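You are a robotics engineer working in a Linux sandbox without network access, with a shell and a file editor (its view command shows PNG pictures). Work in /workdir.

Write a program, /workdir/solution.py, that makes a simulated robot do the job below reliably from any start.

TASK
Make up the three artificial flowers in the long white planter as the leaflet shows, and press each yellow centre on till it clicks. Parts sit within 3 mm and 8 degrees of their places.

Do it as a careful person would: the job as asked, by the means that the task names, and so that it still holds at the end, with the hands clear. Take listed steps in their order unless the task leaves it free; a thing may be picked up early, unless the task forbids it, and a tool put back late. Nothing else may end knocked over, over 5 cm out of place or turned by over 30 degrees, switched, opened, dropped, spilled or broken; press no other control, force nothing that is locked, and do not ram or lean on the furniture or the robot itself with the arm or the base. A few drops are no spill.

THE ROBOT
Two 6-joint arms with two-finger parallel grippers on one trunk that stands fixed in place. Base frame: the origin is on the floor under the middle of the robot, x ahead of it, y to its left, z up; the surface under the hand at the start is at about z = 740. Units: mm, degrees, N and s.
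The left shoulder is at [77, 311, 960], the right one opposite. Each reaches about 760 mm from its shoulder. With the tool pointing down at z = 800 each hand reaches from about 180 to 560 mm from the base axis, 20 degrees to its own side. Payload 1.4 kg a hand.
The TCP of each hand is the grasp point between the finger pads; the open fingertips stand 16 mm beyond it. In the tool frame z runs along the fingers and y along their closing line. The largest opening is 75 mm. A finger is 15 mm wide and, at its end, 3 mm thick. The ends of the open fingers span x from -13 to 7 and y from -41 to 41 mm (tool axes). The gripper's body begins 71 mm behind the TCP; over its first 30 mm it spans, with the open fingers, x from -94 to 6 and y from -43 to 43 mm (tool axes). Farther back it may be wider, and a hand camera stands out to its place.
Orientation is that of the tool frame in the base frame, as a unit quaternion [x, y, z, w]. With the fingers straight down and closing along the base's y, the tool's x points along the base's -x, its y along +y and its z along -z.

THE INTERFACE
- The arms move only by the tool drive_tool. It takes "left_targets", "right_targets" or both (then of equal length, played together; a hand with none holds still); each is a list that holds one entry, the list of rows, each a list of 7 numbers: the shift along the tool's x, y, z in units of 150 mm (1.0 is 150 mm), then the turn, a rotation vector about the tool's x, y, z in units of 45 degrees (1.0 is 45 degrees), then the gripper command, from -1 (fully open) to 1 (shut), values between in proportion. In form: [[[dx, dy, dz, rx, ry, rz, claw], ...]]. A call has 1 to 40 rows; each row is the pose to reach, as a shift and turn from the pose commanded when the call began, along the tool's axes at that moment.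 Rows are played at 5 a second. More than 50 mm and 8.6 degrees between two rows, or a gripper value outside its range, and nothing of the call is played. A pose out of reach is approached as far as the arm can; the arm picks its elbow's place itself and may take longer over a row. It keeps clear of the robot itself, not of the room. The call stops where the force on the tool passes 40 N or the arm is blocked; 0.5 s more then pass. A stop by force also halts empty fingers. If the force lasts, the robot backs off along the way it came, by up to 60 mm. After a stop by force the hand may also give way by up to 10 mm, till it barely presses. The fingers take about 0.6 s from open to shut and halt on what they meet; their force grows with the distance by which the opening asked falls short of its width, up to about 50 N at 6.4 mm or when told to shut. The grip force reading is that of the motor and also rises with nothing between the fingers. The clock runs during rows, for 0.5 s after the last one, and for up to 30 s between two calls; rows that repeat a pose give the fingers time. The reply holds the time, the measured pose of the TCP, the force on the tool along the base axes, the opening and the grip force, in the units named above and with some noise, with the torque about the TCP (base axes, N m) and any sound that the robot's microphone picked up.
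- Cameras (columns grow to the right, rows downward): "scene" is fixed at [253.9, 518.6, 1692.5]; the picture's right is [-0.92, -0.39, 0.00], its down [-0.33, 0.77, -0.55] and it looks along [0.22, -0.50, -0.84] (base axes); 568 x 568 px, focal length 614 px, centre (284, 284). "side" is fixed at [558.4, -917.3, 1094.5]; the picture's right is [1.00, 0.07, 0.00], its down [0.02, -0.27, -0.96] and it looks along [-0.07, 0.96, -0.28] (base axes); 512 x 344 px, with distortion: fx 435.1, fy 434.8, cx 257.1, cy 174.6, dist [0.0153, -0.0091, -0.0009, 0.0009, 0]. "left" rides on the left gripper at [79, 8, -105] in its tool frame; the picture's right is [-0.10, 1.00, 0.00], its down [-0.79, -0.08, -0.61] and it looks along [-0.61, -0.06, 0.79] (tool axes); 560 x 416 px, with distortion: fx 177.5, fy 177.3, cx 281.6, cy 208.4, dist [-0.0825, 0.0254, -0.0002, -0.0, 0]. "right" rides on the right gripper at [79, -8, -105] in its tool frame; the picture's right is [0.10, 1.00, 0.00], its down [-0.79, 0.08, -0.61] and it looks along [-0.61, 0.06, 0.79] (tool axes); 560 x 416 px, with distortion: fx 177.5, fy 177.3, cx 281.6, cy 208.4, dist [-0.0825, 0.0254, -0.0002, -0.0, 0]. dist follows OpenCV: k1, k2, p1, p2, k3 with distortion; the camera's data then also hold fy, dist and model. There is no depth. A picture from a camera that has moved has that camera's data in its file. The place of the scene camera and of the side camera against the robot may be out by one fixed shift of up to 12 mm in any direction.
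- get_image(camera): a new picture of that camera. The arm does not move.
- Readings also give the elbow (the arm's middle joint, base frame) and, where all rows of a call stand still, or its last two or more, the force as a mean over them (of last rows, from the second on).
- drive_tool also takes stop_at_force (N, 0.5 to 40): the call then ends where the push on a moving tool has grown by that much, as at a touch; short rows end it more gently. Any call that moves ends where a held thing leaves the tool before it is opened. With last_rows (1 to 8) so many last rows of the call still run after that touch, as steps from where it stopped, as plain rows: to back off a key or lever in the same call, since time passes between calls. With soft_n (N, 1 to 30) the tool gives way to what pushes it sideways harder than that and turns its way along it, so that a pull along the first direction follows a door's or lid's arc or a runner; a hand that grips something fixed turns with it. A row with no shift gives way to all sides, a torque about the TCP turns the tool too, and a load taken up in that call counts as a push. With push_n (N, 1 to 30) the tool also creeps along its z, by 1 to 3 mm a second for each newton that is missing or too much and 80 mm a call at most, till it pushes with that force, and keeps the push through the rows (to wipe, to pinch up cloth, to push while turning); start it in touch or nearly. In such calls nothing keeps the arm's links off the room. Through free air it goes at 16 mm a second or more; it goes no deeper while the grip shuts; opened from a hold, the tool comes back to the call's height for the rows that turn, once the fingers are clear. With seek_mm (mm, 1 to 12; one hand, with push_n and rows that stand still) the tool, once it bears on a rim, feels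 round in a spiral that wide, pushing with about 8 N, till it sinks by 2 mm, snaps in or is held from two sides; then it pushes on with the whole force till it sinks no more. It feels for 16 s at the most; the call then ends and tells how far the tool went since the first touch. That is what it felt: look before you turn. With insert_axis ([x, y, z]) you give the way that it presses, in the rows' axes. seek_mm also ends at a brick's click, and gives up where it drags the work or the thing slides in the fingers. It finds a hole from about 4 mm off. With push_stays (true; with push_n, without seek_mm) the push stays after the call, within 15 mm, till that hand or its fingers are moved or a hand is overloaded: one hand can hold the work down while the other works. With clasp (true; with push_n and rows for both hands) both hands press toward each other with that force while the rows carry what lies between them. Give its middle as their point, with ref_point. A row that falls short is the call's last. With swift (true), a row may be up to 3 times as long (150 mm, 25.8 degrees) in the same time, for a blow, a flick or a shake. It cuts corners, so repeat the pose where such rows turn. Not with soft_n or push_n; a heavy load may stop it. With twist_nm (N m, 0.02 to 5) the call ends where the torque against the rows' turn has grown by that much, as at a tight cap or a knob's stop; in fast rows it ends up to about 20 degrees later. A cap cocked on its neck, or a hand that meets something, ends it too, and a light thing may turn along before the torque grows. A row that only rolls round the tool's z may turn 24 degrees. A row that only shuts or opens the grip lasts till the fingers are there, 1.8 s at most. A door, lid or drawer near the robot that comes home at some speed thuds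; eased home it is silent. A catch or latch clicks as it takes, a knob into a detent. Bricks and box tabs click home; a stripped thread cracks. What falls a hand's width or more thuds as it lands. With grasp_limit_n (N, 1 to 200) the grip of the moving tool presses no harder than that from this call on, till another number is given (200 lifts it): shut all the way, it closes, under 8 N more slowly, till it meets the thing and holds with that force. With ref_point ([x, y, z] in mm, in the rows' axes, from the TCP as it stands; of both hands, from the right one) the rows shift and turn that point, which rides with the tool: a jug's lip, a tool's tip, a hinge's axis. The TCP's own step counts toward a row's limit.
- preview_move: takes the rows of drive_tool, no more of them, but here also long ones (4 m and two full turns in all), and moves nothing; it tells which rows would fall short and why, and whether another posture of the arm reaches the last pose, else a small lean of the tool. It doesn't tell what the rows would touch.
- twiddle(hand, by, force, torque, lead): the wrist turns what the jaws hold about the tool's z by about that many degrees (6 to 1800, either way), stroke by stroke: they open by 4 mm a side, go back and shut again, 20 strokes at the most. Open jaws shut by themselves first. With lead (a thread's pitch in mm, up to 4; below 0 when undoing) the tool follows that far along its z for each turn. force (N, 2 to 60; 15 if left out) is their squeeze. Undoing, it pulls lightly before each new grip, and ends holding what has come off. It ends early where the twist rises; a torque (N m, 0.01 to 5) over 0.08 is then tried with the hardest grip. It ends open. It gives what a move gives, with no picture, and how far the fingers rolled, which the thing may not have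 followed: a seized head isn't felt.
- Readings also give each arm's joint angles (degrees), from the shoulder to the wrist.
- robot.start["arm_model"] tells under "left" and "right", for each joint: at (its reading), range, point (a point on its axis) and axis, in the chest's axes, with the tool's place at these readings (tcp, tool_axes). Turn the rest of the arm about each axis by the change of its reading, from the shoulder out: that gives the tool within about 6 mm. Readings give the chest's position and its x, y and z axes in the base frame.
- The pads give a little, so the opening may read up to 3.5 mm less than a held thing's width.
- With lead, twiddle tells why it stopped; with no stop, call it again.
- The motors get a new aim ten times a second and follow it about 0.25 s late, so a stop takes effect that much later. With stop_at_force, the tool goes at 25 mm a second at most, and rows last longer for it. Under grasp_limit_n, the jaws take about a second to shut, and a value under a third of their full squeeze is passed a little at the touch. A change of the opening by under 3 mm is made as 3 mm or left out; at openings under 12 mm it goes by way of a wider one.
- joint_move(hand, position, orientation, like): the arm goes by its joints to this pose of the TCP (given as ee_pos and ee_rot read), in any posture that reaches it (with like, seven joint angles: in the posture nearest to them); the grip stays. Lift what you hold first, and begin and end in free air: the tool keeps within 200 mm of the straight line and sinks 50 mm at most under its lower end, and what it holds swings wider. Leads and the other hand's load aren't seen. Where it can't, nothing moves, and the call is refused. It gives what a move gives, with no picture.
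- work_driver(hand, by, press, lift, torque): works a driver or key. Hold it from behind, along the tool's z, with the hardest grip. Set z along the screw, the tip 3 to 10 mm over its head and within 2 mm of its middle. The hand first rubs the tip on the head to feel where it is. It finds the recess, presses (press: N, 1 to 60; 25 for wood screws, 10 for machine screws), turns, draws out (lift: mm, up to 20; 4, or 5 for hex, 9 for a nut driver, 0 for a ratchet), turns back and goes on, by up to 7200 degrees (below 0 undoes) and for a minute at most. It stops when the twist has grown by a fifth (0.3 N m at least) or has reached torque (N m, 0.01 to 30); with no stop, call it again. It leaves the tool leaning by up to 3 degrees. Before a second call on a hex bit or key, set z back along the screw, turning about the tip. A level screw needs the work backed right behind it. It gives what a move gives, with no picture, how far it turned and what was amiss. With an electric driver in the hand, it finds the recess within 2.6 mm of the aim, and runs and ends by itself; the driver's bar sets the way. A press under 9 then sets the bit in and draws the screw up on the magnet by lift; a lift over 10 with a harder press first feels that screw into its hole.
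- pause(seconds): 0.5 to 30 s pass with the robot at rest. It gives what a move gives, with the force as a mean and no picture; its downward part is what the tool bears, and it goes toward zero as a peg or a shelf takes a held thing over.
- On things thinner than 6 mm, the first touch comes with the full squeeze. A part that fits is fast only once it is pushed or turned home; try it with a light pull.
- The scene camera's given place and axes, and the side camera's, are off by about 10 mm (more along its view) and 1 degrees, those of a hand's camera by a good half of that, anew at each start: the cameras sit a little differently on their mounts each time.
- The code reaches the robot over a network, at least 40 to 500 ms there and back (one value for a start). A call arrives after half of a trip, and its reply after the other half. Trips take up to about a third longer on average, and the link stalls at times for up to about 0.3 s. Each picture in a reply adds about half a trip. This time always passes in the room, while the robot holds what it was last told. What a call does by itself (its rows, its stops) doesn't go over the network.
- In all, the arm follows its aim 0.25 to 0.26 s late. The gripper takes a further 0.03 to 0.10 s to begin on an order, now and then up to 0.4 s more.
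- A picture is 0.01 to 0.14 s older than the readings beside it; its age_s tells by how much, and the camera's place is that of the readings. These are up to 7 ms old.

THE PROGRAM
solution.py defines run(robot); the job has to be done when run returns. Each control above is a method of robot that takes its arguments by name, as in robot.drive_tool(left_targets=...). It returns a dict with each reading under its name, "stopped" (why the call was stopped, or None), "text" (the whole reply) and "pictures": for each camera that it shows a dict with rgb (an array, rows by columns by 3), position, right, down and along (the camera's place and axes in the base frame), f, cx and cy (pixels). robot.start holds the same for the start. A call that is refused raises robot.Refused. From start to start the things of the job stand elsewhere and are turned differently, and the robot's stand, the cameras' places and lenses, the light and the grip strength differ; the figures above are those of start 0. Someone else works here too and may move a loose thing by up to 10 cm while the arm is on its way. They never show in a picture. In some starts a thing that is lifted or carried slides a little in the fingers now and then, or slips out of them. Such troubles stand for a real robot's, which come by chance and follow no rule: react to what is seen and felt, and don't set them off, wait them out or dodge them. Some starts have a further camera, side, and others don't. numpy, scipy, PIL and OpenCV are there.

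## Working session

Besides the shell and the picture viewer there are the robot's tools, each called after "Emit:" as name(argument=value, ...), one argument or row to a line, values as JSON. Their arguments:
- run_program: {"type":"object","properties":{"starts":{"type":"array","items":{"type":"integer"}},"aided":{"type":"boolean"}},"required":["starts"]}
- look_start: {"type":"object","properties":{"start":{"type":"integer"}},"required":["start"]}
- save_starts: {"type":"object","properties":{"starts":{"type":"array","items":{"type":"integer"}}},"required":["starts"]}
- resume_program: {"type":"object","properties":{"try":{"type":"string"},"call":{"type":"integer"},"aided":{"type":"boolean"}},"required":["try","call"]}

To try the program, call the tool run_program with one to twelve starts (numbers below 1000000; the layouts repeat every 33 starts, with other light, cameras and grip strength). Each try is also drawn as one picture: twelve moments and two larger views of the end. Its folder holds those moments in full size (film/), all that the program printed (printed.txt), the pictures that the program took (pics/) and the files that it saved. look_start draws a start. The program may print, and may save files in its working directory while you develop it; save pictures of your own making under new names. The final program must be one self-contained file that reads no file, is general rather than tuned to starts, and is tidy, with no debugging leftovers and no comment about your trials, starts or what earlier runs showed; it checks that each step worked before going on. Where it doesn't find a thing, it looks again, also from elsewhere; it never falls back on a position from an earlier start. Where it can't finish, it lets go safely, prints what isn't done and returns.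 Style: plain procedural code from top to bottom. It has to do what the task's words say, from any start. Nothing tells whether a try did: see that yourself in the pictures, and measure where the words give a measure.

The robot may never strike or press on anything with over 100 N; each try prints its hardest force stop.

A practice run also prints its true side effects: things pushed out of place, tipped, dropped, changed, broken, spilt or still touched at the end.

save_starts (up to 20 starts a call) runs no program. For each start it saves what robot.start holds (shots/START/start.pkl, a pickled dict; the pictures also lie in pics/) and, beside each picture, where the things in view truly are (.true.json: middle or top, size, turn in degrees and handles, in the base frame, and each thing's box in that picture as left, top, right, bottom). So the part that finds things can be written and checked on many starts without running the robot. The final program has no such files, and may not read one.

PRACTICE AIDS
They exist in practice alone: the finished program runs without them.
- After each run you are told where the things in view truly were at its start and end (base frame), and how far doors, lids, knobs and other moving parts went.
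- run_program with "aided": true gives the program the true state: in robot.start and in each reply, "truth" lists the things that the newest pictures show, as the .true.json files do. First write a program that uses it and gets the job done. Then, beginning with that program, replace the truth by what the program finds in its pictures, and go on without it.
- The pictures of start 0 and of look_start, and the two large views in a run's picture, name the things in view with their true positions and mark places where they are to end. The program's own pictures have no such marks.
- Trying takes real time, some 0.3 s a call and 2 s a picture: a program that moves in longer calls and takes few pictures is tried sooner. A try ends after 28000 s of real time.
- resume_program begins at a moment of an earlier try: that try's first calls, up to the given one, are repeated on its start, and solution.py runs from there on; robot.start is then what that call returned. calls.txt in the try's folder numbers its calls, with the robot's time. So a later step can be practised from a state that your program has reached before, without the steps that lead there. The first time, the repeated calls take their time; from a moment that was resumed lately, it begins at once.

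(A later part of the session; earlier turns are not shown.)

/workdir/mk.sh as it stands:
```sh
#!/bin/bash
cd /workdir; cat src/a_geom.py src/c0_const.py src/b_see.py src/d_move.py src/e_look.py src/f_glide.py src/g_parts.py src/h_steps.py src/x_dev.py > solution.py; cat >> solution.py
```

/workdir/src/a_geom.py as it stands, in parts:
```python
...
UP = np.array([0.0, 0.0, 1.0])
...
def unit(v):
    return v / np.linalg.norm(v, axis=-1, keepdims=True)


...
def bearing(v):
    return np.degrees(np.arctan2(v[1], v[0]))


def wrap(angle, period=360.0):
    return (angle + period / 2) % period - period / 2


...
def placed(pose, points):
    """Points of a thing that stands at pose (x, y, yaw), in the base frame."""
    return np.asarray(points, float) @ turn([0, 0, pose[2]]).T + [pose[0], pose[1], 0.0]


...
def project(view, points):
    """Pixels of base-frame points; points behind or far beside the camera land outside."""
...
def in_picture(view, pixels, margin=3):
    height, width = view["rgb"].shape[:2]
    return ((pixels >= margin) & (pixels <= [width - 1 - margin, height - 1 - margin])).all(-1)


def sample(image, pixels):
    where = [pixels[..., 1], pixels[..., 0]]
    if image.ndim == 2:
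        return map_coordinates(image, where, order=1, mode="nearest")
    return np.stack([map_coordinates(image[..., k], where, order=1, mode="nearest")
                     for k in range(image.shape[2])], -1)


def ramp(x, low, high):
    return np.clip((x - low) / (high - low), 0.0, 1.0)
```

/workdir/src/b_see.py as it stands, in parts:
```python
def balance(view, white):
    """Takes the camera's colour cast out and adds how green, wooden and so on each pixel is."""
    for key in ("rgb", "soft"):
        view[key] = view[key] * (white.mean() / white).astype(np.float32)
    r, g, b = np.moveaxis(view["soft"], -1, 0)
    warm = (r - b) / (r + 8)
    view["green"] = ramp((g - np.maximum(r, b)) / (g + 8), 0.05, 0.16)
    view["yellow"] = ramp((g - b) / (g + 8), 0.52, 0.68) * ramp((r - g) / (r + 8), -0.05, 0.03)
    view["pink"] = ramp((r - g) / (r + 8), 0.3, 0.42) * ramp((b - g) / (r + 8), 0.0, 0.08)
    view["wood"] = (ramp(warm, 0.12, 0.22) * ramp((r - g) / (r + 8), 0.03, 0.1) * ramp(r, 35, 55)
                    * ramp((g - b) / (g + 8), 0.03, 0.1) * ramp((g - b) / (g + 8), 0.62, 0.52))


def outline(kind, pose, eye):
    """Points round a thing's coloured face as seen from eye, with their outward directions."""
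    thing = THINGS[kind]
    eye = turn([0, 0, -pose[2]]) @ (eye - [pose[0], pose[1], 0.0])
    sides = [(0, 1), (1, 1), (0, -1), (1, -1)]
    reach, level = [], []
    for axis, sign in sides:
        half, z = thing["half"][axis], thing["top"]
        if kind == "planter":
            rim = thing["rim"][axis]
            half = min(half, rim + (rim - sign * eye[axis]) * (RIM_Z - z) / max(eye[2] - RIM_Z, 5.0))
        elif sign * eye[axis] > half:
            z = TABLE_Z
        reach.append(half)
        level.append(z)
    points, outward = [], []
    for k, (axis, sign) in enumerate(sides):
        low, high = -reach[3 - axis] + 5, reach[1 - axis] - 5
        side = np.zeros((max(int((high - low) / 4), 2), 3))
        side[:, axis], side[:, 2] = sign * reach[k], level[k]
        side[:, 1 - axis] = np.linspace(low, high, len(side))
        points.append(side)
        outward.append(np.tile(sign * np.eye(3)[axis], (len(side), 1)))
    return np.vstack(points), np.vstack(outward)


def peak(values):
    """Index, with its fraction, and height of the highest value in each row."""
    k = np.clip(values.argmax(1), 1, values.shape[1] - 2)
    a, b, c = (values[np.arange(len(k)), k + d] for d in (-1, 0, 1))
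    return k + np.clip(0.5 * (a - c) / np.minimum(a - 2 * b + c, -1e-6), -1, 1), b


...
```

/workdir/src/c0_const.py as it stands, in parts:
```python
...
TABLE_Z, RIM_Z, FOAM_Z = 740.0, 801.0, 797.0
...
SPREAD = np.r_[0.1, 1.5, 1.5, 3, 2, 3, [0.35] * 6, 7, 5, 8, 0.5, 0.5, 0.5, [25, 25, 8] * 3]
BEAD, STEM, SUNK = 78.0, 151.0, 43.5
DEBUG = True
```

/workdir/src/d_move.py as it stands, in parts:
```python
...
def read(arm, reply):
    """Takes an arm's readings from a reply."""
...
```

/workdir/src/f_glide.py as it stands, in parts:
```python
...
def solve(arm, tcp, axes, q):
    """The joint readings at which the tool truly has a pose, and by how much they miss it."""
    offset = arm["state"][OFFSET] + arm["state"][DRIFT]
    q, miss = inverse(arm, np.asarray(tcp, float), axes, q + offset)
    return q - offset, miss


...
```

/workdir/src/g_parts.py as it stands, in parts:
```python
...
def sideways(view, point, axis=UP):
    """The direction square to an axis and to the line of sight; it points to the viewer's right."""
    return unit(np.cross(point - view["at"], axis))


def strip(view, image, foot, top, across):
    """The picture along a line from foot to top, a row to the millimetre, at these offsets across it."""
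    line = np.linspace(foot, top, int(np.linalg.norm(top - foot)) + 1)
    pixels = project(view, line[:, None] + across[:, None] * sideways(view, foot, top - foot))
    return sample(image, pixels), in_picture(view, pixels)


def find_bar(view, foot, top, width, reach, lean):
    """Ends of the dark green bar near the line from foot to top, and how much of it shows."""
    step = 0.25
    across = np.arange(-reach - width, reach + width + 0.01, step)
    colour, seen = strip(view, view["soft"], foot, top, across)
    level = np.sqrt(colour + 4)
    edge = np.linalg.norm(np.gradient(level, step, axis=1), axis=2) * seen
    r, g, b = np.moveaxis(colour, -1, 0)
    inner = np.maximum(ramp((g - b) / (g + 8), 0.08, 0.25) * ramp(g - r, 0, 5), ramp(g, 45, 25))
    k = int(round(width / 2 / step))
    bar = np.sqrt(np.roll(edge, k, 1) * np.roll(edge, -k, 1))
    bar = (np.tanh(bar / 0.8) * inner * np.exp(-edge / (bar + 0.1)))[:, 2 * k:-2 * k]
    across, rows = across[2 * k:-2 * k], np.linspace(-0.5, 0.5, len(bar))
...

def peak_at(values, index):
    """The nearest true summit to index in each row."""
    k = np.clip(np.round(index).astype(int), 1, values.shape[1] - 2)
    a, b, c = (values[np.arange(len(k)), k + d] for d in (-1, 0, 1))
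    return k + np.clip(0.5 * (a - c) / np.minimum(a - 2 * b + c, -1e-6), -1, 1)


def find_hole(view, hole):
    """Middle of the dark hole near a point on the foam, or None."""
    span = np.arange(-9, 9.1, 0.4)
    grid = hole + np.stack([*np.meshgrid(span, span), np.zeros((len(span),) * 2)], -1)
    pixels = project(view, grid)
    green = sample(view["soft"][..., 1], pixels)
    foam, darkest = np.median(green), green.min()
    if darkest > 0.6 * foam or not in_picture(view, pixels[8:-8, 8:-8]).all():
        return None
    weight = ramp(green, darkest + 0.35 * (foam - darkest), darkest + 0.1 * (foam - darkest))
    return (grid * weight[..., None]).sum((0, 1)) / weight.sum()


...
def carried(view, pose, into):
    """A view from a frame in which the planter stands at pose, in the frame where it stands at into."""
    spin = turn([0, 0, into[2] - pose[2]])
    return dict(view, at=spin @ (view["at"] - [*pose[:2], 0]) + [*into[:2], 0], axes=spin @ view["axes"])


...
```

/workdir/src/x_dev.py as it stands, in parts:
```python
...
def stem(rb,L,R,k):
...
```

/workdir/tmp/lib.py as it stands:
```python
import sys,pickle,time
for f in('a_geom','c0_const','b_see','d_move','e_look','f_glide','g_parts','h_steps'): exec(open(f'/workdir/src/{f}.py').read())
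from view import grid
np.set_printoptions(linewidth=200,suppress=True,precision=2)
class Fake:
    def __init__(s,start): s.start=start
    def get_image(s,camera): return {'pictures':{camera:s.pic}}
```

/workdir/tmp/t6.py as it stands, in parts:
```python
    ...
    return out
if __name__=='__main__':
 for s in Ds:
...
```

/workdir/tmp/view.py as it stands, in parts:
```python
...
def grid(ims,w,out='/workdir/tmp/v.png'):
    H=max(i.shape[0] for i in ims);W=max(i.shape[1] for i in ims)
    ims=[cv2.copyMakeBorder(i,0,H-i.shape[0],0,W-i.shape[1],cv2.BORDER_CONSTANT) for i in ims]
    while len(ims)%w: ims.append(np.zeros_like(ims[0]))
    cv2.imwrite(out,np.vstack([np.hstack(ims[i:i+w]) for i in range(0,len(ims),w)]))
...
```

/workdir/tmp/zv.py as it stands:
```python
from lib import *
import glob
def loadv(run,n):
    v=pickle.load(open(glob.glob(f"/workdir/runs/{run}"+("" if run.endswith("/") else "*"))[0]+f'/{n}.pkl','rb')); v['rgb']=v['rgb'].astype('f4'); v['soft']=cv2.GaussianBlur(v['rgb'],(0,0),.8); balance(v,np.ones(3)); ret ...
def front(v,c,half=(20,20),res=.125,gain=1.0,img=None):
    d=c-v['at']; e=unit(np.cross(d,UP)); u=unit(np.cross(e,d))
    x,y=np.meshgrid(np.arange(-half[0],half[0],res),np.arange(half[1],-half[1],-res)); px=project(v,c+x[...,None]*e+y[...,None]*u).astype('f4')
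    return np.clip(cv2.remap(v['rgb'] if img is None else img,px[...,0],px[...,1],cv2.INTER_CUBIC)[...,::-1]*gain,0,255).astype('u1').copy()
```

View /workdir/tmp/v.png

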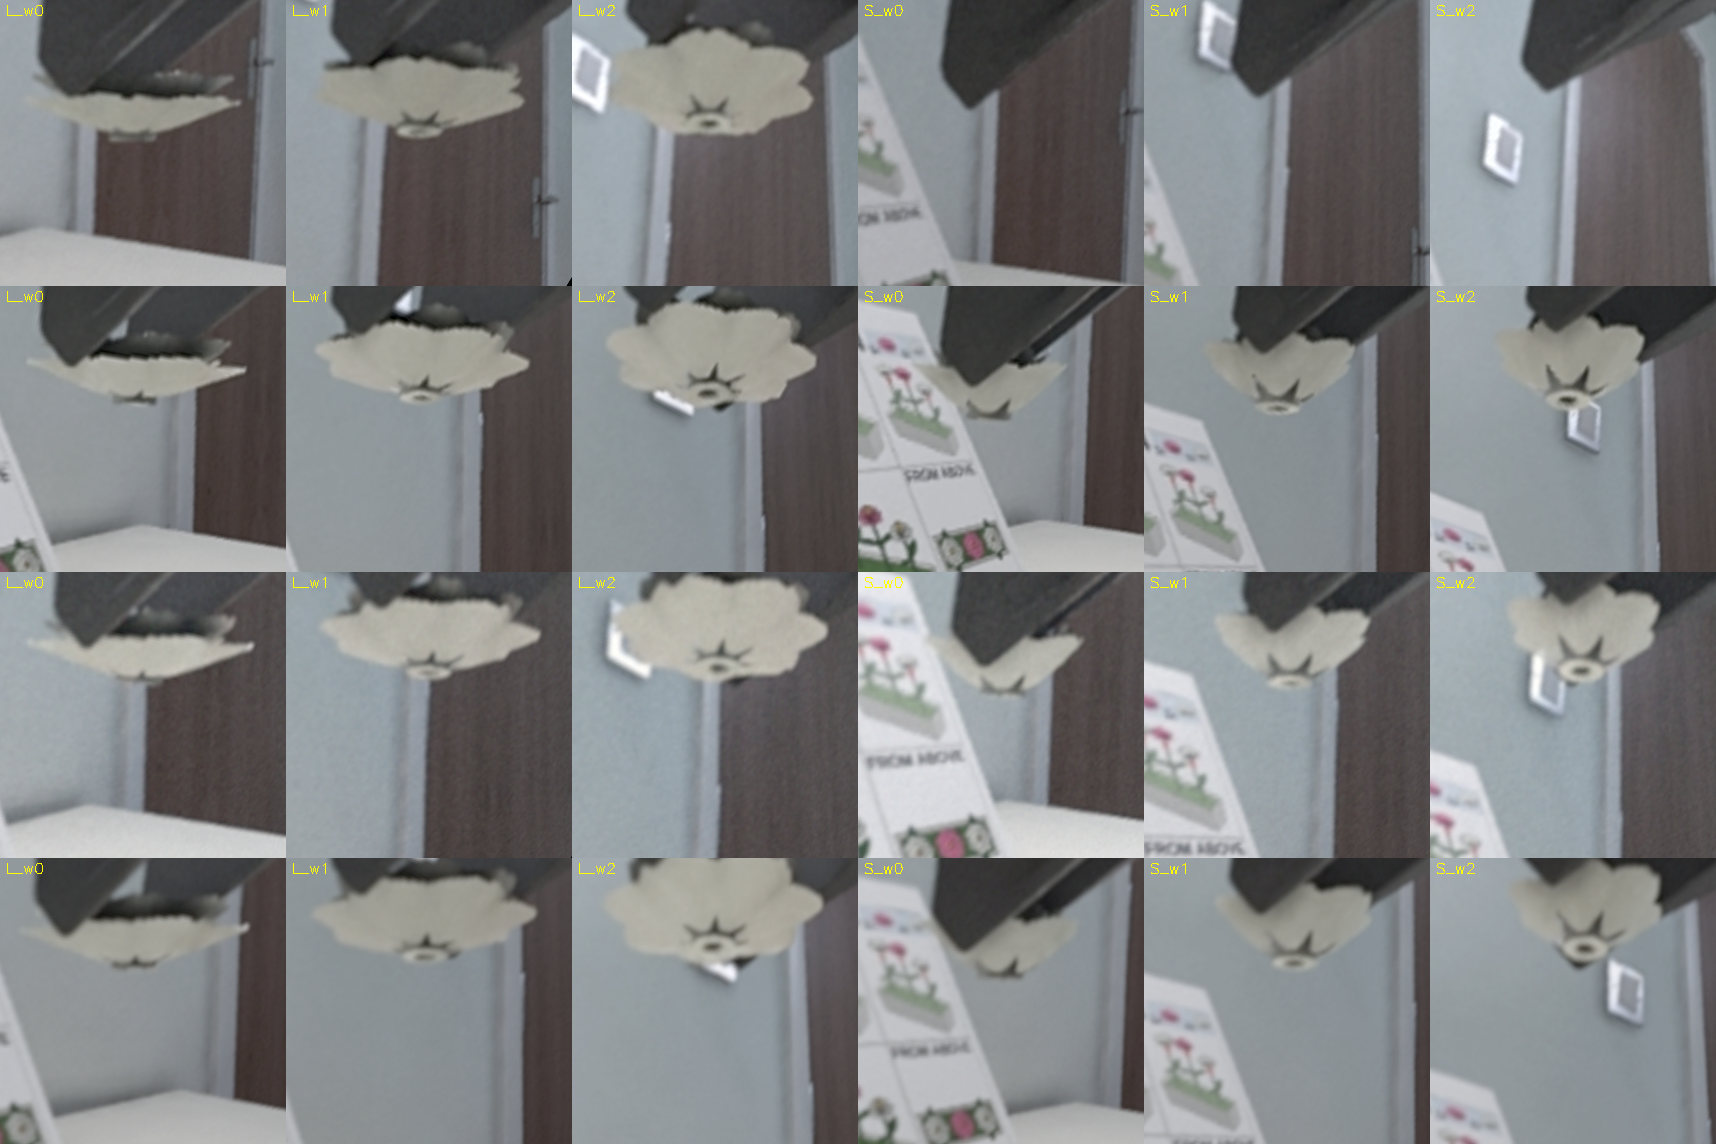

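```bash
cd /workdir/tmp && cat > fz2.py <<'E'
from zv import *
import sys
CORNER=np.array([6.,0,16]); ims=[]; hx,hy,dz,res=map(float,sys.argv[2].split(','))
for a in sys.argv[3:]:
    if ':' in a: run,a=a.split(':')
    n,_,o=a.partition('@'); v=loadv(run,n); w=loadv(run,o) if o else v
    if o: v=carried(v,v['state'][18:21],w['state'][18:21])
    im=front(v,w['tcp']+w['tool']@CORNER-[0,0,dz],(hx,hy),res); im=(255*(im/255.)**.6).astype('u1'); cv2.putText(im,n,(5,15),0,.5,(0,255,255),1); ims.append(im)
grid(ims,int(sys.argv[1]))
E
python fz2.py 8 28,68,45,.25 019_start31:C0_a C0_w@C0_a C1_a C1_w@C1_a C2_a C2_w@C2_a L0_a S0_a L1_a S1_a Y0_a Y0_w@Y0_a Y1_a Y1_w@Y1_a 023_start31:a0 w0@a0
```

```text
(no output)
```

View /workdir/tmp/v.png

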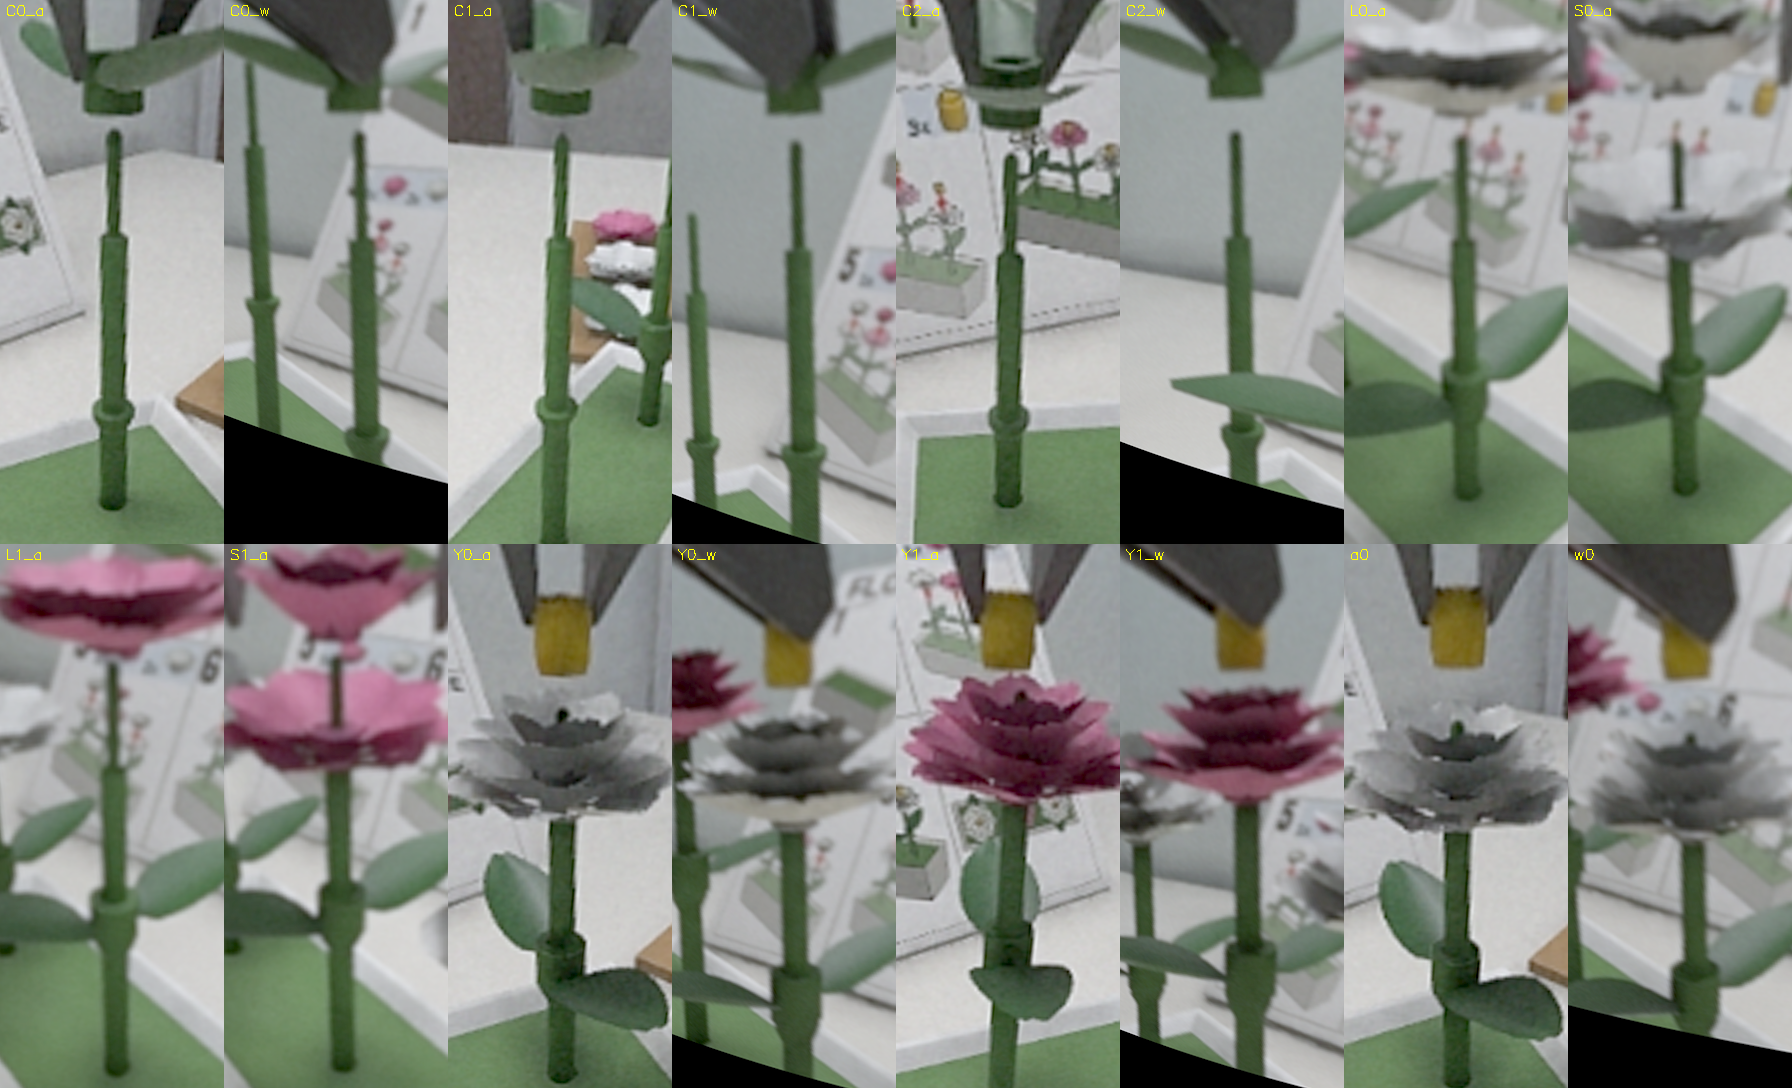

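```bash
cd /workdir && cp -r src src_old && python - <<'E'
s=open('src/g_parts.py').read()
a=s.index('def strip('); b=s.index('def peak_at(')
new='''def strip(view, foot, top, across, pitch=1.0):
    """The picture along a line from foot to top at these offsets across it, and where it is inside."""
    line = foot + np.arange(0, np.linalg.norm(top - foot) + 0.01, pitch)[:, None] * unit(top - foot)
    pixels = project(view, line[:, None] + across[:, None] * sideways(view, foot, top - foot))
    return sample(view["soft"], pixels), in_picture(view, pixels)


def leafy(colour):
    """How much a colour is like the dark green of stems and collars."""
    r, g, b = np.moveaxis(colour, -1, 0)
    return np.maximum(ramp((g - b) / (g + 8), 0.08, 0.25) * ramp(g - r, 0, 5), ramp(g, 45, 25))


def find_stem(view, foot, up, spans, reach):
    """Foot and top of the stem near a line, told from these spans of its length, and how much shows."""
    step, top = 0.25, foot + STEM * up
    across = np.arange(-reach - 7, reach + 7.01, step)
    colour, seen = strip(view, foot, top, across)
    rows = np.concatenate([np.arange(*span) for span in spans])
    colour, seen, half = colour[rows], seen[rows], np.where(rows > NECK, PIN, BAR)[:, None] / 2
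    edge = np.linalg.norm(np.gradient(np.sqrt(colour + 4), step, axis=1), axis=2) * seen
    index, spread = np.arange(len(rows))[:, None], np.maximum(half, 1.7)

    def at(values, offsets):
        return map_coordinates(values, np.broadcast_arrays(index, (offsets - across[0]) / step), order=1)

    bar = np.sqrt(at(edge, across - spread) * at(edge, across + spread))
    bar = np.tanh(bar / 0.8) * leafy(colour) * np.exp(-edge / (bar + 0.1))
    terms = np.c_[(rows - rows.mean()) / 60, np.ones(len(rows))]
    slopes, middles = np.arange(-9, 9.1, 0.3), across[np.abs(across) <= reach]
    sums = np.array([at(bar, middles + terms[:, :1] * slope).mean(0) for slope in slopes])
    i, j = np.unravel_index(sums.argmax(), sums.shape)
    fit = np.array([slopes[i], middles[j]])
    for window in (1.5, 1.0):
        sides, heights = [], []
        for sign in (-1, 1):
            near = np.abs(across - (terms @ fit)[:, None] - sign * spread) < window
            summit, height = peak(edge, near)
            sides.append(across[0] + summit * step)
            heights.append(height)
        middle = np.mean(sides, 0)
        weight = np.tanh(np.min(heights, 0)) * ramp(np.abs(sides[1] - sides[0] - 2 * spread[:, 0]), 1.6, 0.8)
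        for scale in (0.6, 0.3, 0.3):
            miss = middle - terms @ fit
            trust = weight / (1 + (miss / scale) ** 2)
            fit = fit + np.linalg.solve(terms.T @ (terms * trust[:, None]) + 0.02 * np.eye(2), terms.T @ (trust * miss))
    ends = np.polyval(fit, (np.array([0, STEM]) - rows.mean()) / 60)
    return np.array([foot, top]) + ends[:, None] * sideways(view, foot, up), sums.max()


def find_neck(view, stem):
    """By how much the thick part of a stem ends higher than expected, and how clearly it shows."""
    up, step = unit(stem[1] - stem[0]), 0.25
    colour = strip(view, stem[0] + (NECK - 22) * up, stem[0] + (NECK + 12) * up, np.arange(-2.5, 2.6), step)[0]
    level = np.sqrt(colour + 4)
    unlike = np.linalg.norm(level - np.median(level[:48], 0), axis=2).mean(1)
    rise = gaussian_filter1d(unlike, 0.8 / step, order=1) / step
    before = np.minimum.accumulate(gaussian_filter1d(unlike, 1 / step)[::-1])[::-1]
    index, strength = peak((rise * np.exp(-np.roll(before, 12) / 2))[None], np.arange(len(rise)) > 48)
    return index[0] * step - 22, strength[0]


def find_stub(view, point, width, tall, likeness):
    """Middle of the lower end of an upright cylinder near point, and how well it matches."""
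    step, reach = 0.25, 18
    across = np.arange(-reach, reach + 0.01, step)
    colour = strip(view, point - reach * UP, point + reach * UP, across, step)[0]
    level = np.sqrt(colour + 4)
    slope = abs(point[2] - view["at"][2]) / np.linalg.norm((point - view["at"])[:2])
    x, z = np.meshgrid(*[np.arange(-36, 37) * step] * 2)
    end = z + slope * np.sqrt(np.maximum(width ** 2 / 4 - x * x, 0))
    inside = (np.abs(x) < width / 2 - 1) & (end > 1) & (z < tall)

    def mean(values, mask):
        return cv2.filter2D(values.astype(np.float32), -1, (mask / mask.sum()).astype(np.float32))

    rise, slant = np.gradient(level, step, axis=(0, 1))
    walls = [np.linalg.norm(mean(slant, (np.abs(x - sign * width / 2) < 0.3) & (z > 0.9) & (z < tall)), axis=2)
             for sign in (-1, 1)]
    floor = np.linalg.norm(mean(rise, (np.abs(end) < 0.3) & (np.abs(x) > 2.4) & (np.abs(x) < width / 2 - 1)), axis=2)
    score = np.cbrt(walls[0] * walls[1] * floor) * mean(likeness(colour), inside) ** 2
    score[:24], score[-24:], score[:, :32], score[:, -32:] = 0, 0, 0, 0
    i, j = np.unravel_index(score.argmax(), score.shape)
    near = np.abs(np.arange(len(across)) - j) < 5
    column = np.mean([peak(wall[i][None], near)[0][0] for wall in walls])
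    return point + (column * step - reach) * sideways(view, point) + (i * step - reach) * UP, score[i, j]


def find_bore(view, point):
    """Middle of the dark bore in a ring's hub, seen from below near point, and how well it matches."""
    step, reach = 0.25, 20
    across = np.arange(-reach, reach + 0.01, step)
    colour = strip(view, point - reach * UP, point + reach * UP, across, step)[0]
    level = np.log(colour.mean(2) + 6).astype(np.float32)
    slope = (point[2] - view["at"][2]) / np.linalg.norm((point - view["at"])[:2])
    x, z = np.meshgrid(*[np.arange(-32, 33) * step] * 2)
    radius, angle = np.hypot(x, z / slope), np.degrees(np.arctan2(z / slope, x))

    def mean(mask):
        return cv2.filter2D(level, -1, (mask / mask.sum()).astype(np.float32))

    bore, face = mean(radius < 2.2), (radius > 4.0) & (radius < 5.4)
    rims = [mean(face & (np.abs(wrap(angle - a)) < 30)) - bore for a in range(0, 360, 60)]
    score = np.min(rims, 0) + np.mean(rims, 0)
    score[:24], score[-24:], score[:, :24], score[:, -24:] = 0, 0, 0, 0
    i, j = np.unravel_index(score.argmax(), score.shape)
    column = peak((rims[0] + rims[3])[i][None], np.abs(np.arange(len(across)) - j) < 5)[0][0]
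    return point + (column * step - reach) * sideways(view, point) + (i * step - reach) * UP, score[i, j]


'''
c=s.index('def find_hole(')
s=s[:a]+new+s[c:]
s=s.replace('strip(view, view["soft"], foot, top, across)','strip(view, foot, top, across)')
open('src/g_parts.py','w').write(s)
s=open('src/b_see.py').read()
s=s.replace('''def peak(values):
    """Index, with its fraction, and height of the highest value in each row."""
    k = np.clip(values.argmax(1), 1, values.shape[1] - 2)
''','''def peak(values, allowed=True):
    """Index, with its fraction, and height of the highest allowed value in each row."""
    k = np.clip(np.where(allowed, values, -np.inf).argmax(1), 1, values.shape[1] - 2)
''')
s=s.replace('''    view["yellow"] = ramp((g - b) / (g + 8), 0.52, 0.68) * ramp((r - g) / (r + 8), -0.05, 0.03)
''','')
s=s.replace('''def outline(kind''','''def golden(colour):
    """How much a colour is like the yellow of the centres."""
    r, g, b = np.moveaxis(colour, -1, 0)
    return ramp((g - b) / (g + 8), 0.35, 0.6) * ramp((r - g) / (r + 8), -0.05, 0.03)


def outline(kind''',1)
open('src/b_see.py','w').write(s)
s=open('src/c0_const.py').read()
s=s.replace('BEAD, STEM, SUNK = 78.0, 151.0, 43.5','''BEAD, NECK, STEM = 78.0, 125.0, 151.0                 # heights on a stem: its bead, the start of its pin, its tip
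BAR, PIN = 7.0, 3.0                                   # how thick a stem and its pin are
SUNK = [43.5, 23.5, 43.5]                             # depths of the planter's holes
CORNER = np.array([6.0, 0.0, 16.0])                   # the fingertips' lowest corner, in tool axes''')
open('src/c0_const.py','w').write(s)
E
cat > tmp/t20.py <<'E'
from zv import *
ims=[]
def draw(v,c,pts,lines=(),half=(22,66),dz=42,txt=''):
    res=.25; x=np.arange(-half[0],half[0],res); col=strip(dict(v,soft=v['rgb']),c-[0,0,dz+half[1]],c+[0,0,half[1]-dz],x,res)[0][::-1]
    im=np.ascontiguousarray((255*(np.clip(col,0,255)/255.)**.6).astype('u1')[...,::-1]); e=sideways(v,c); n=np.cross(UP,e)
    def px(p):
        d=p-v['at']; p=v['at']+d*((c-v['at'])@n)/(d@n); return (int(((p-c)@e+half[0])/res*16),int((half[1]-dz-(p-c)[2])/res*16))
    for p in pts: cv2.circle(im,px(p),40,(0,0,255),1,cv2.LINE_AA,4)
    for l in lines: cv2.line(im,px(l[0]),px(l[1]),(255,0,255),1,cv2.LINE_AA,4)
    cv2.putText(im,txt,(3,12),0,.45,(0,255,255),1); return im
if __name__=='__main__':
  for run,names in (('019_start31',[(f'{t}{k}_a',f'{t}{k}_w',t,k) for t in 'CY' for k in range(3)]+[(f'{t}{k}_a',None,t,k) for t in 'LS' for k in range(3)]),('023_start31',[('a0','w0','Y',0)]),('021_start31',[('a','w','Y',0)])):
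    for a,w,t,k in names:
        A=loadv(run,a); V=[A]
        if w: W=loadv(run,w); V.append(carried(W,W['state'][18:21],A['state'][18:21]))
        foot=placed(A['state'][18:21],[70*(1-k),0,FOAM_Z-SUNK[k]]); c=A['tcp']+A['tool']@CORNER
        spans={'C':[(int(SUNK[k])+5,71),(85,121),(129,147)],'L':[(int(SUNK[k])+5,68),(100,121),(129,147)]}.get(t,[(int(SUNK[k])+5,68),(100,120)])
        for v in V:
            st,sc=find_stem(v,foot,UP,spans,12); dz,ns=find_neck(v,st); up=unit(st[1]-st[0]); pts=[st[0]+up*(NECK+dz)]
            out=f'{a} {v["hand"]} stem {sc:.2f} lean {np.degrees(up@sideways(v,c)):.1f} neck {dz:.1f} {ns:.2f}'
            if t in 'CY':
                p,s=find_stub(v,c-[0,0,7],*((13,3.5,leafy) if t=='C' else (12,5,golden))); pts.append(p)
                out+=f' stub {s:.2f} side {(p-c)@sideways(v,c):.2f} z {(p-c)[2]:.1f} gap {p[2]-pts[0][2]-26:.1f} off {(p-st[1])@sideways(v,c):.2f}'
            print(out); ims.append(draw(v,c,pts,[st],txt=a))
  grid(ims,11)
E
cd tmp && python t20.py
```

```text
C0_a left stem 0.94 lean 0.0 neck 3.2 1.18 stub 4.53 side 0.03 z -5.2 gap 5.8 off -0.31
C0_a right stem 0.65 lean -2.0 neck 3.8 1.39 stub 4.11 side 4.14 z -5.2 gap 5.2 off -1.35
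C1_a left stem 0.88 lean 1.2 neck 6.0 1.06 stub 3.23 side 0.03 z -4.5 gap 7.6 off -0.34
C1_a right stem 0.63 lean -1.6 neck 5.0 0.96 stub 3.61 side 2.39 z -5.5 gap 7.6 off -0.42
C2_a left stem 0.94 lean 0.3 neck 1.6 1.07 stub 4.68 side 0.50 z -7.2 gap 7.5 off -0.05
C2_a right stem 0.58 lean -1.6 neck 6.5 0.93 stub 3.81 side 0.77 z -2.2 gap 7.7 off -0.02
Y0_a left stem 0.91 lean 0.2 neck 0.6 1.26 stub 3.19 side 0.45 z -9.2 gap 12.4 off -0.18
Y0_a right stem 0.61 lean -1.5 neck 1.3 1.03 stub 2.62 side 0.95 z -12.5 gap 8.5 off -0.41
Y1_a left stem 0.90 lean 2.5 neck 0.7 0.60 stub 3.47 side -0.22 z -7.8 gap 8.9 off -3.14
Y1_a right stem 0.51 lean -0.9 neck 2.9 0.48 stub 2.56 side 1.99 z -8.0 gap 6.3 off -1.13
Y2_a left stem 0.75 lean 0.8 neck 4.6 0.44 stub 4.06 side 0.44 z -7.2 gap 10.5 off -0.07
Y2_a right stem 0.49 lean -1.1 neck 3.3 0.95 stub 2.26 side -0.42 z -5.0 gap 14.1 off 0.04
L0_a right stem 0.87 lean -1.0 neck 4.4 0.61
L1_a right stem 0.91 lean -0.5 neck 5.2 0.95
L2_a right stem 0.86 lean -0.5 neck 5.4 1.11
S0_a right stem 0.89 lean -1.1 neck 9.8 0.47
S1_a right stem 0.93 lean -1.0 neck 4.2 0.28
S2_a right stem 0.92 lean -0.6 neck 10.3 0.31
a0 left stem 0.92 lean 0.1 neck 0.2 0.93 stub 2.99 side 0.48 z -7.2 gap 17.8 off 0.24
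a0 right stem 0.48 lean -1.7 neck -0.2 0.93 stub 2.78 side 1.42 z -9.8 gap 15.8 off -0.87
a left stem 0.92 lean -0.0 neck -0.0 1.11 stub 3.13 side -0.23 z -7.8 gap 16.0 off -0.50
a right stem 0.48 lean -1.7 neck -0.4 1.08 stub 2.71 side 2.10 z -10.0 gap 14.2 off 0.70
```

View /workdir/tmp/v.png

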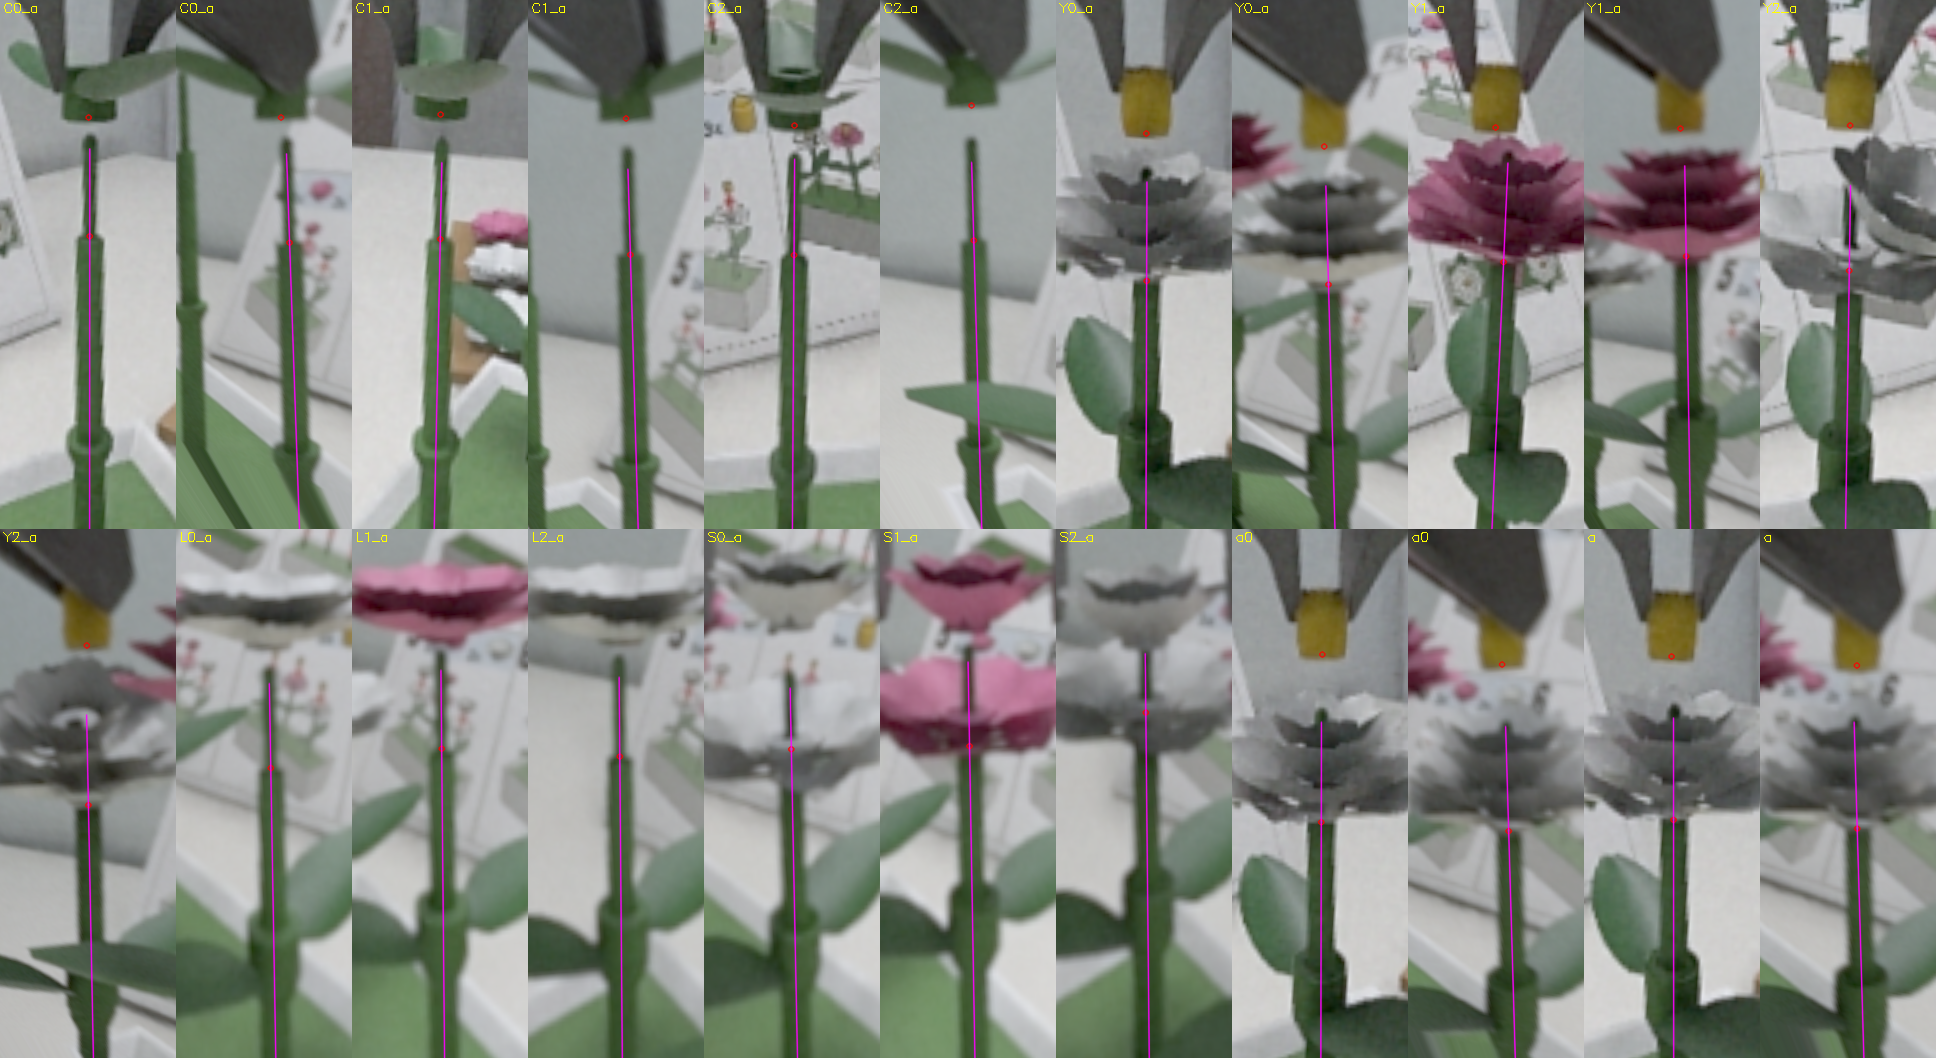

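```bash
cd /workdir/tmp && cat > t21.py <<'E'
from t20 import *
for s in ('1/',3,5,8,20,28):
  for t in 'LS':
    A=loadv(f'020_start{s}',t+'_a'); c=A['tcp']+A['tool']@CORNER
    for w in ('w1','w2'):
        W=loadv(f'020_start{s}',f'{t}_{w}'); v=carried(W,W['state'][18:21],A['state'][18:21])
        p,sc=find_bore(v,c-[0,0,7]); print(s,t,w,'%.2f side %.1f z %.1f elev %.0f'%(sc,(p-c)@sideways(v,c),(p-c)[2],np.degrees(np.arcsin(unit(p-v['at'])[2]))))
        ims.append(draw(v,c,[p],half=(28,24),dz=5,txt=f'{s}{t}{w} {sc:.2f}'))
grid(ims,8)
E
python t21.py
```

```text
1/ L w1 0.63 side -10.8 z -6.2 elev 11
1/ L w2 0.68 side -1.9 z -4.0 elev 24
1/ S w1 0.64 side -7.7 z 5.8 elev 18
1/ S w2 0.25 side -5.1 z -21.0 elev 22
3 L w1 0.57 side -1.7 z 2.5 elev 15
3 L w2 1.25 side 2.2 z -2.8 elev 25
3 S w1 0.68 side 0.1 z -0.8 elev 14
3 S w2 1.04 side -1.6 z -1.2 elev 25
5 L w1 0.54 side 0.0 z 3.0 elev 14
5 L w2 1.32 side 6.6 z -1.5 elev 24
5 S w1 0.62 side 3.5 z -0.5 elev 15
5 S w2 0.81 side 4.9 z 4.2 elev 27
8 L w1 0.35 side 0.3 z 5.8 elev 16
8 L w2 0.83 side 5.7 z 0.2 elev 25
8 S w1 0.52 side 4.0 z 2.8 elev 14
8 S w2 0.76 side 2.4 z 3.8 elev 26
20 L w1 0.78 side 0.8 z -2.2 elev 13
20 L w2 1.05 side -2.1 z -3.8 elev 24
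20 S w1 0.62 side 2.8 z -5.5 elev 14
20 S w2 1.41 side 2.1 z -5.2 elev 25
28 L w1 0.55 side -1.1 z 6.8 elev 16
28 L w2 1.50 side 7.8 z 2.5 elev 27
28 S w1 0.60 side 4.8 z 4.8 elev 16
28 S w2 0.94 side 1.6 z 1.8 elev 27
```

View /workdir/tmp/v.png

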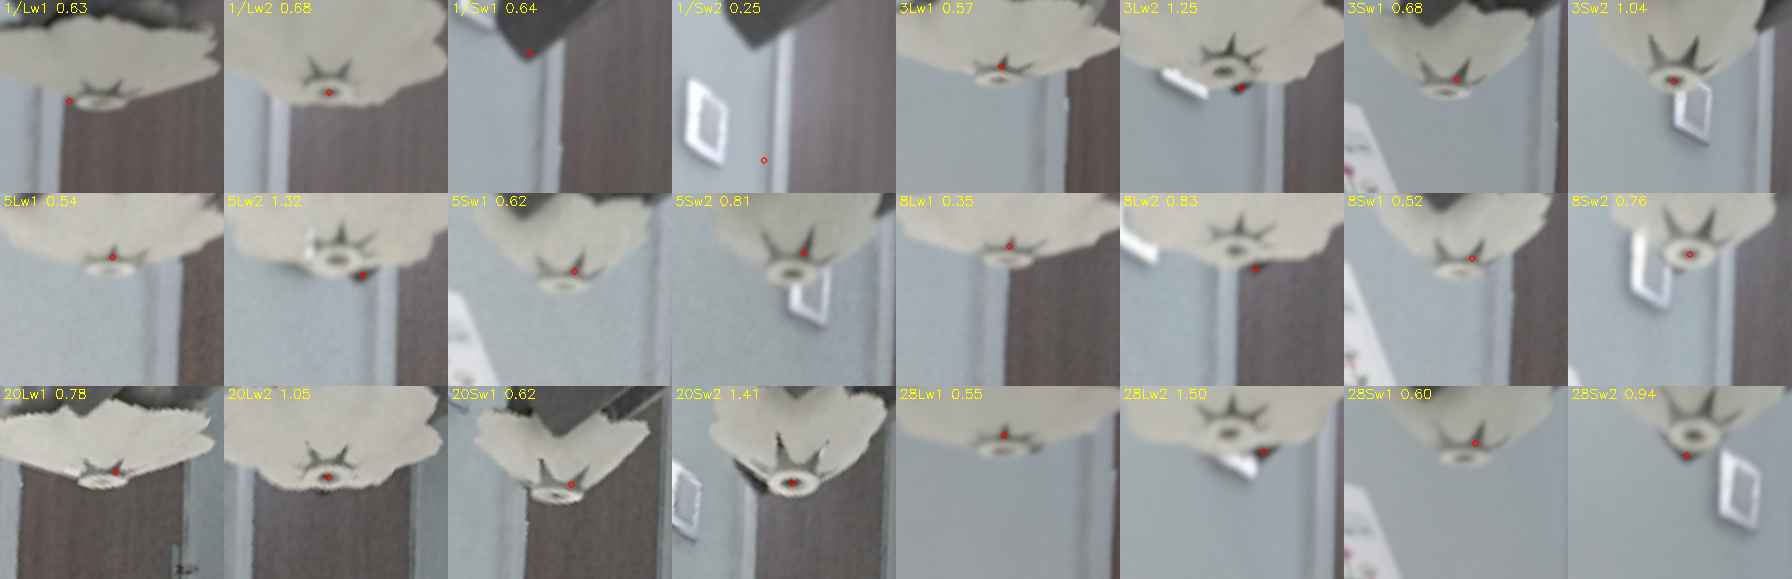

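```bash
cd /workdir && python - <<'E'
s=open('src/g_parts.py').read()
a=s.index('def find_bore('); b=s.index('def find_hole(')
new='''def underside(ring, slope, step):
    """Radius and bearing of the points of a ring that show round its bore from below, and which of them do."""
    x, z, y = np.meshgrid(*[np.arange(-14, 14.01, step)] * 2, np.arange(-20, 20, 0.2))
    radius = np.hypot(x, y)
    solid = z + slope * y > ring["rise"] * np.maximum(radius - ring["hub"], 0)
    first = solid.argmax(2)[..., None]
    radius, y = (np.take_along_axis(values, first, 2)[..., 0] for values in (radius, y))
    return radius, np.degrees(np.arctan2(y, x[..., 0])), solid.any(2) & (radius < 16)


def find_bore(view, point, ring):
    """Middle of a ring's bore seen from below near point, the bearing of a gap between its petals, and the match."""
    step, reach, period = 0.4, 28.0, 360 / ring["petals"]
    colour = strip(view, point - reach * UP, point + reach * UP, np.arange(-reach, reach + 0.01, step), step)[0]
    level = np.sqrt(colour.mean(2)).astype(np.float32)
    radius, angle, mask = underside(ring, (point[2] - view["at"][2]) / np.linalg.norm((point - view["at"])[:2]), step)
    angles, scores = np.arange(12) * period / 12, []
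    for gap in angles:
        wedge = np.abs(wrap(angle - gap, period)) < ring["gap"] * period / 2 * ramp(radius, ring["cleft"], ring["hub"])
        dark = mask & ((radius < ring["bore"]) | (wedge & (radius > ring["hub"])))
        model = cv2.GaussianBlur(1 - dark.astype(np.float32), (0, 0), ring["blur"] / step)
        scores.append(cv2.matchTemplate(level, model, cv2.TM_CCOEFF_NORMED, mask=mask.astype(np.float32)))
    scores = np.nan_to_num(scores, posinf=0.0)
    k, i, j = np.unravel_index(scores.argmax(), scores.shape)
    column, row = peak(scores[k, i][None])[0][0], peak(scores[k, :, j][None])[0][0]
    gap = (k - 6 + peak(np.roll(scores.max((1, 2)), 6 - k)[None])[0][0]) * period / 12
    side = sideways(view, point)
    return point + (column * step - 14) * side + (row * step - 14) * UP, bearing(side) + gap, scores.max()


'''
s=s[:a]+new+s[b:]
open('src/g_parts.py','w').write(s)
E
cd tmp && cat > t21.py <<'E'
from t20 import *
import re
RING={'L':dict(petals=7,hub=6,rise=.4,cleft=12.5,bore=2.6,gap=.8,blur=1.0),'S':dict(petals=6,hub=6,rise=.9,cleft=12.5,bore=2.6,gap=.8,blur=1.0)}
D=[]
for s in ('1/',3,5,8,20,28):
  yaws=[float(x) for x in re.findall(r'^\[\(\[.*?\], ([-\d.]+), \d+\)\] \[',open(glob.glob(f'/workdir/runs/020_start{s}')[0]+'/out.txt').read(),re.M)]
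  for n,t in enumerate('LS'):
    A=loadv(f'020_start{s}',t+'_a'); c=A['tcp']+A['tool']@CORNER
    for w in ('w1','w2'):
        W=loadv(f'020_start{s}',f'{t}_{w}'); v=carried(W,W['state'][18:21],A['state'][18:21]); D.append((s,t,w,v,c,yaws[n] if n<len(yaws) else 0))
if __name__=='__main__':
    for t in 'LS':
        S=[d for d in D if d[1]==t and d[2]=='w2' and not(t=='S' and d[0]=='1/')]; R=RING[t]
        f=lambda R:np.mean([find_bore(d[3],d[4]-[0,0,4],R)[2] for d in S]); best=f(R)
        for it in range(2):
            for key,st in (('rise',.1),('cleft',1),('hub',.4),('gap',.15),('bore',.3),('blur',.15)):
                for sg in (1,-1):
                    while True:
                        R2=dict(R); R2[key]+=sg*st; b=f(R2)
                        if b<=best: break
                        best=b; R.update(R2)
        print(t,best,R)
    for s,t,w,v,c,yaw in D:
        p,g,sc=find_bore(v,c-[0,0,4],RING[t]); print(s,t,w,'%.2f side %.1f z %.1f gap-yaw %.1f'%(sc,(p-c)@sideways(v,c),(p-c)[2],wrap(g-yaw,360/RING[t]['petals'])))
        ims.append(draw(v,c,[p],half=(28,24),dz=5,txt=f'{s}{t}{w} {sc:.2f}'))
    grid(ims,8)
E
time python t21.py
```

```text
L 0.8689186 {'petals': 7, 'hub': 4.799999999999999, 'rise': 0.7999999999999999, 'cleft': 9.5, 'bore': 2.3000000000000003, 'gap': 0.8, 'blur': 1.15}
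S 0.82828873 {'petals': 6, 'hub': 6.800000000000001, 'rise': 1.3000000000000003, 'cleft': 11.5, 'bore': 2.3000000000000003, 'gap': 0.65, 'blur': 1.0}
1/ L w1 0.94 side -2.0 z -6.1 gap-yaw 22.6
1/ L w2 0.86 side -1.7 z -3.0 gap-yaw -23.3
1/ S w1 0.29 side 8.6 z -18.0 gap-yaw -22.5
1/ S w2 0.25 side -6.5 z 10.0 gap-yaw -25.6
3 L w1 0.90 side -0.7 z -0.1 gap-yaw 15.1
3 L w2 0.89 side -1.4 z 1.8 gap-yaw -25.2
3 S w1 0.85 side -2.2 z -3.6 gap-yaw 28.2
3 S w2 0.84 side -1.0 z -0.7 gap-yaw -30.0
5 L w1 0.90 side 0.8 z 1.0 gap-yaw 18.9
5 L w2 0.84 side 1.7 z 3.8 gap-yaw 21.1
5 S w1 0.88 side 1.4 z -3.8 gap-yaw 29.7
5 S w2 0.83 side 2.5 z -0.5 gap-yaw 29.8
8 L w1 0.94 side 0.8 z 3.1 gap-yaw 20.5
8 L w2 0.89 side 1.4 z 5.9 gap-yaw 24.7
8 S w1 0.85 side 1.4 z -0.4 gap-yaw 28.3
8 S w2 0.84 side 3.0 z 4.5 gap-yaw 28.1
20 L w1 0.87 side -1.3 z -4.3 gap-yaw 20.3
20 L w2 0.86 side -2.2 z -3.3 gap-yaw -23.0
20 S w1 0.79 side -0.8 z -8.1 gap-yaw -26.4
20 S w2 0.81 side 2.2 z -4.8 gap-yaw -28.3
28 L w1 0.92 side -0.3 z 4.2 gap-yaw 19.4
28 L w2 0.88 side 0.4 z 9.0 gap-yaw 23.6
28 S w1 0.78 side 2.4 z 1.3 gap-yaw -29.7
28 S w2 0.82 side 3.9 z 7.5 gap-yaw -29.3
real	0m31.762s
user	0m28.006s
sys	0m3.912s
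```

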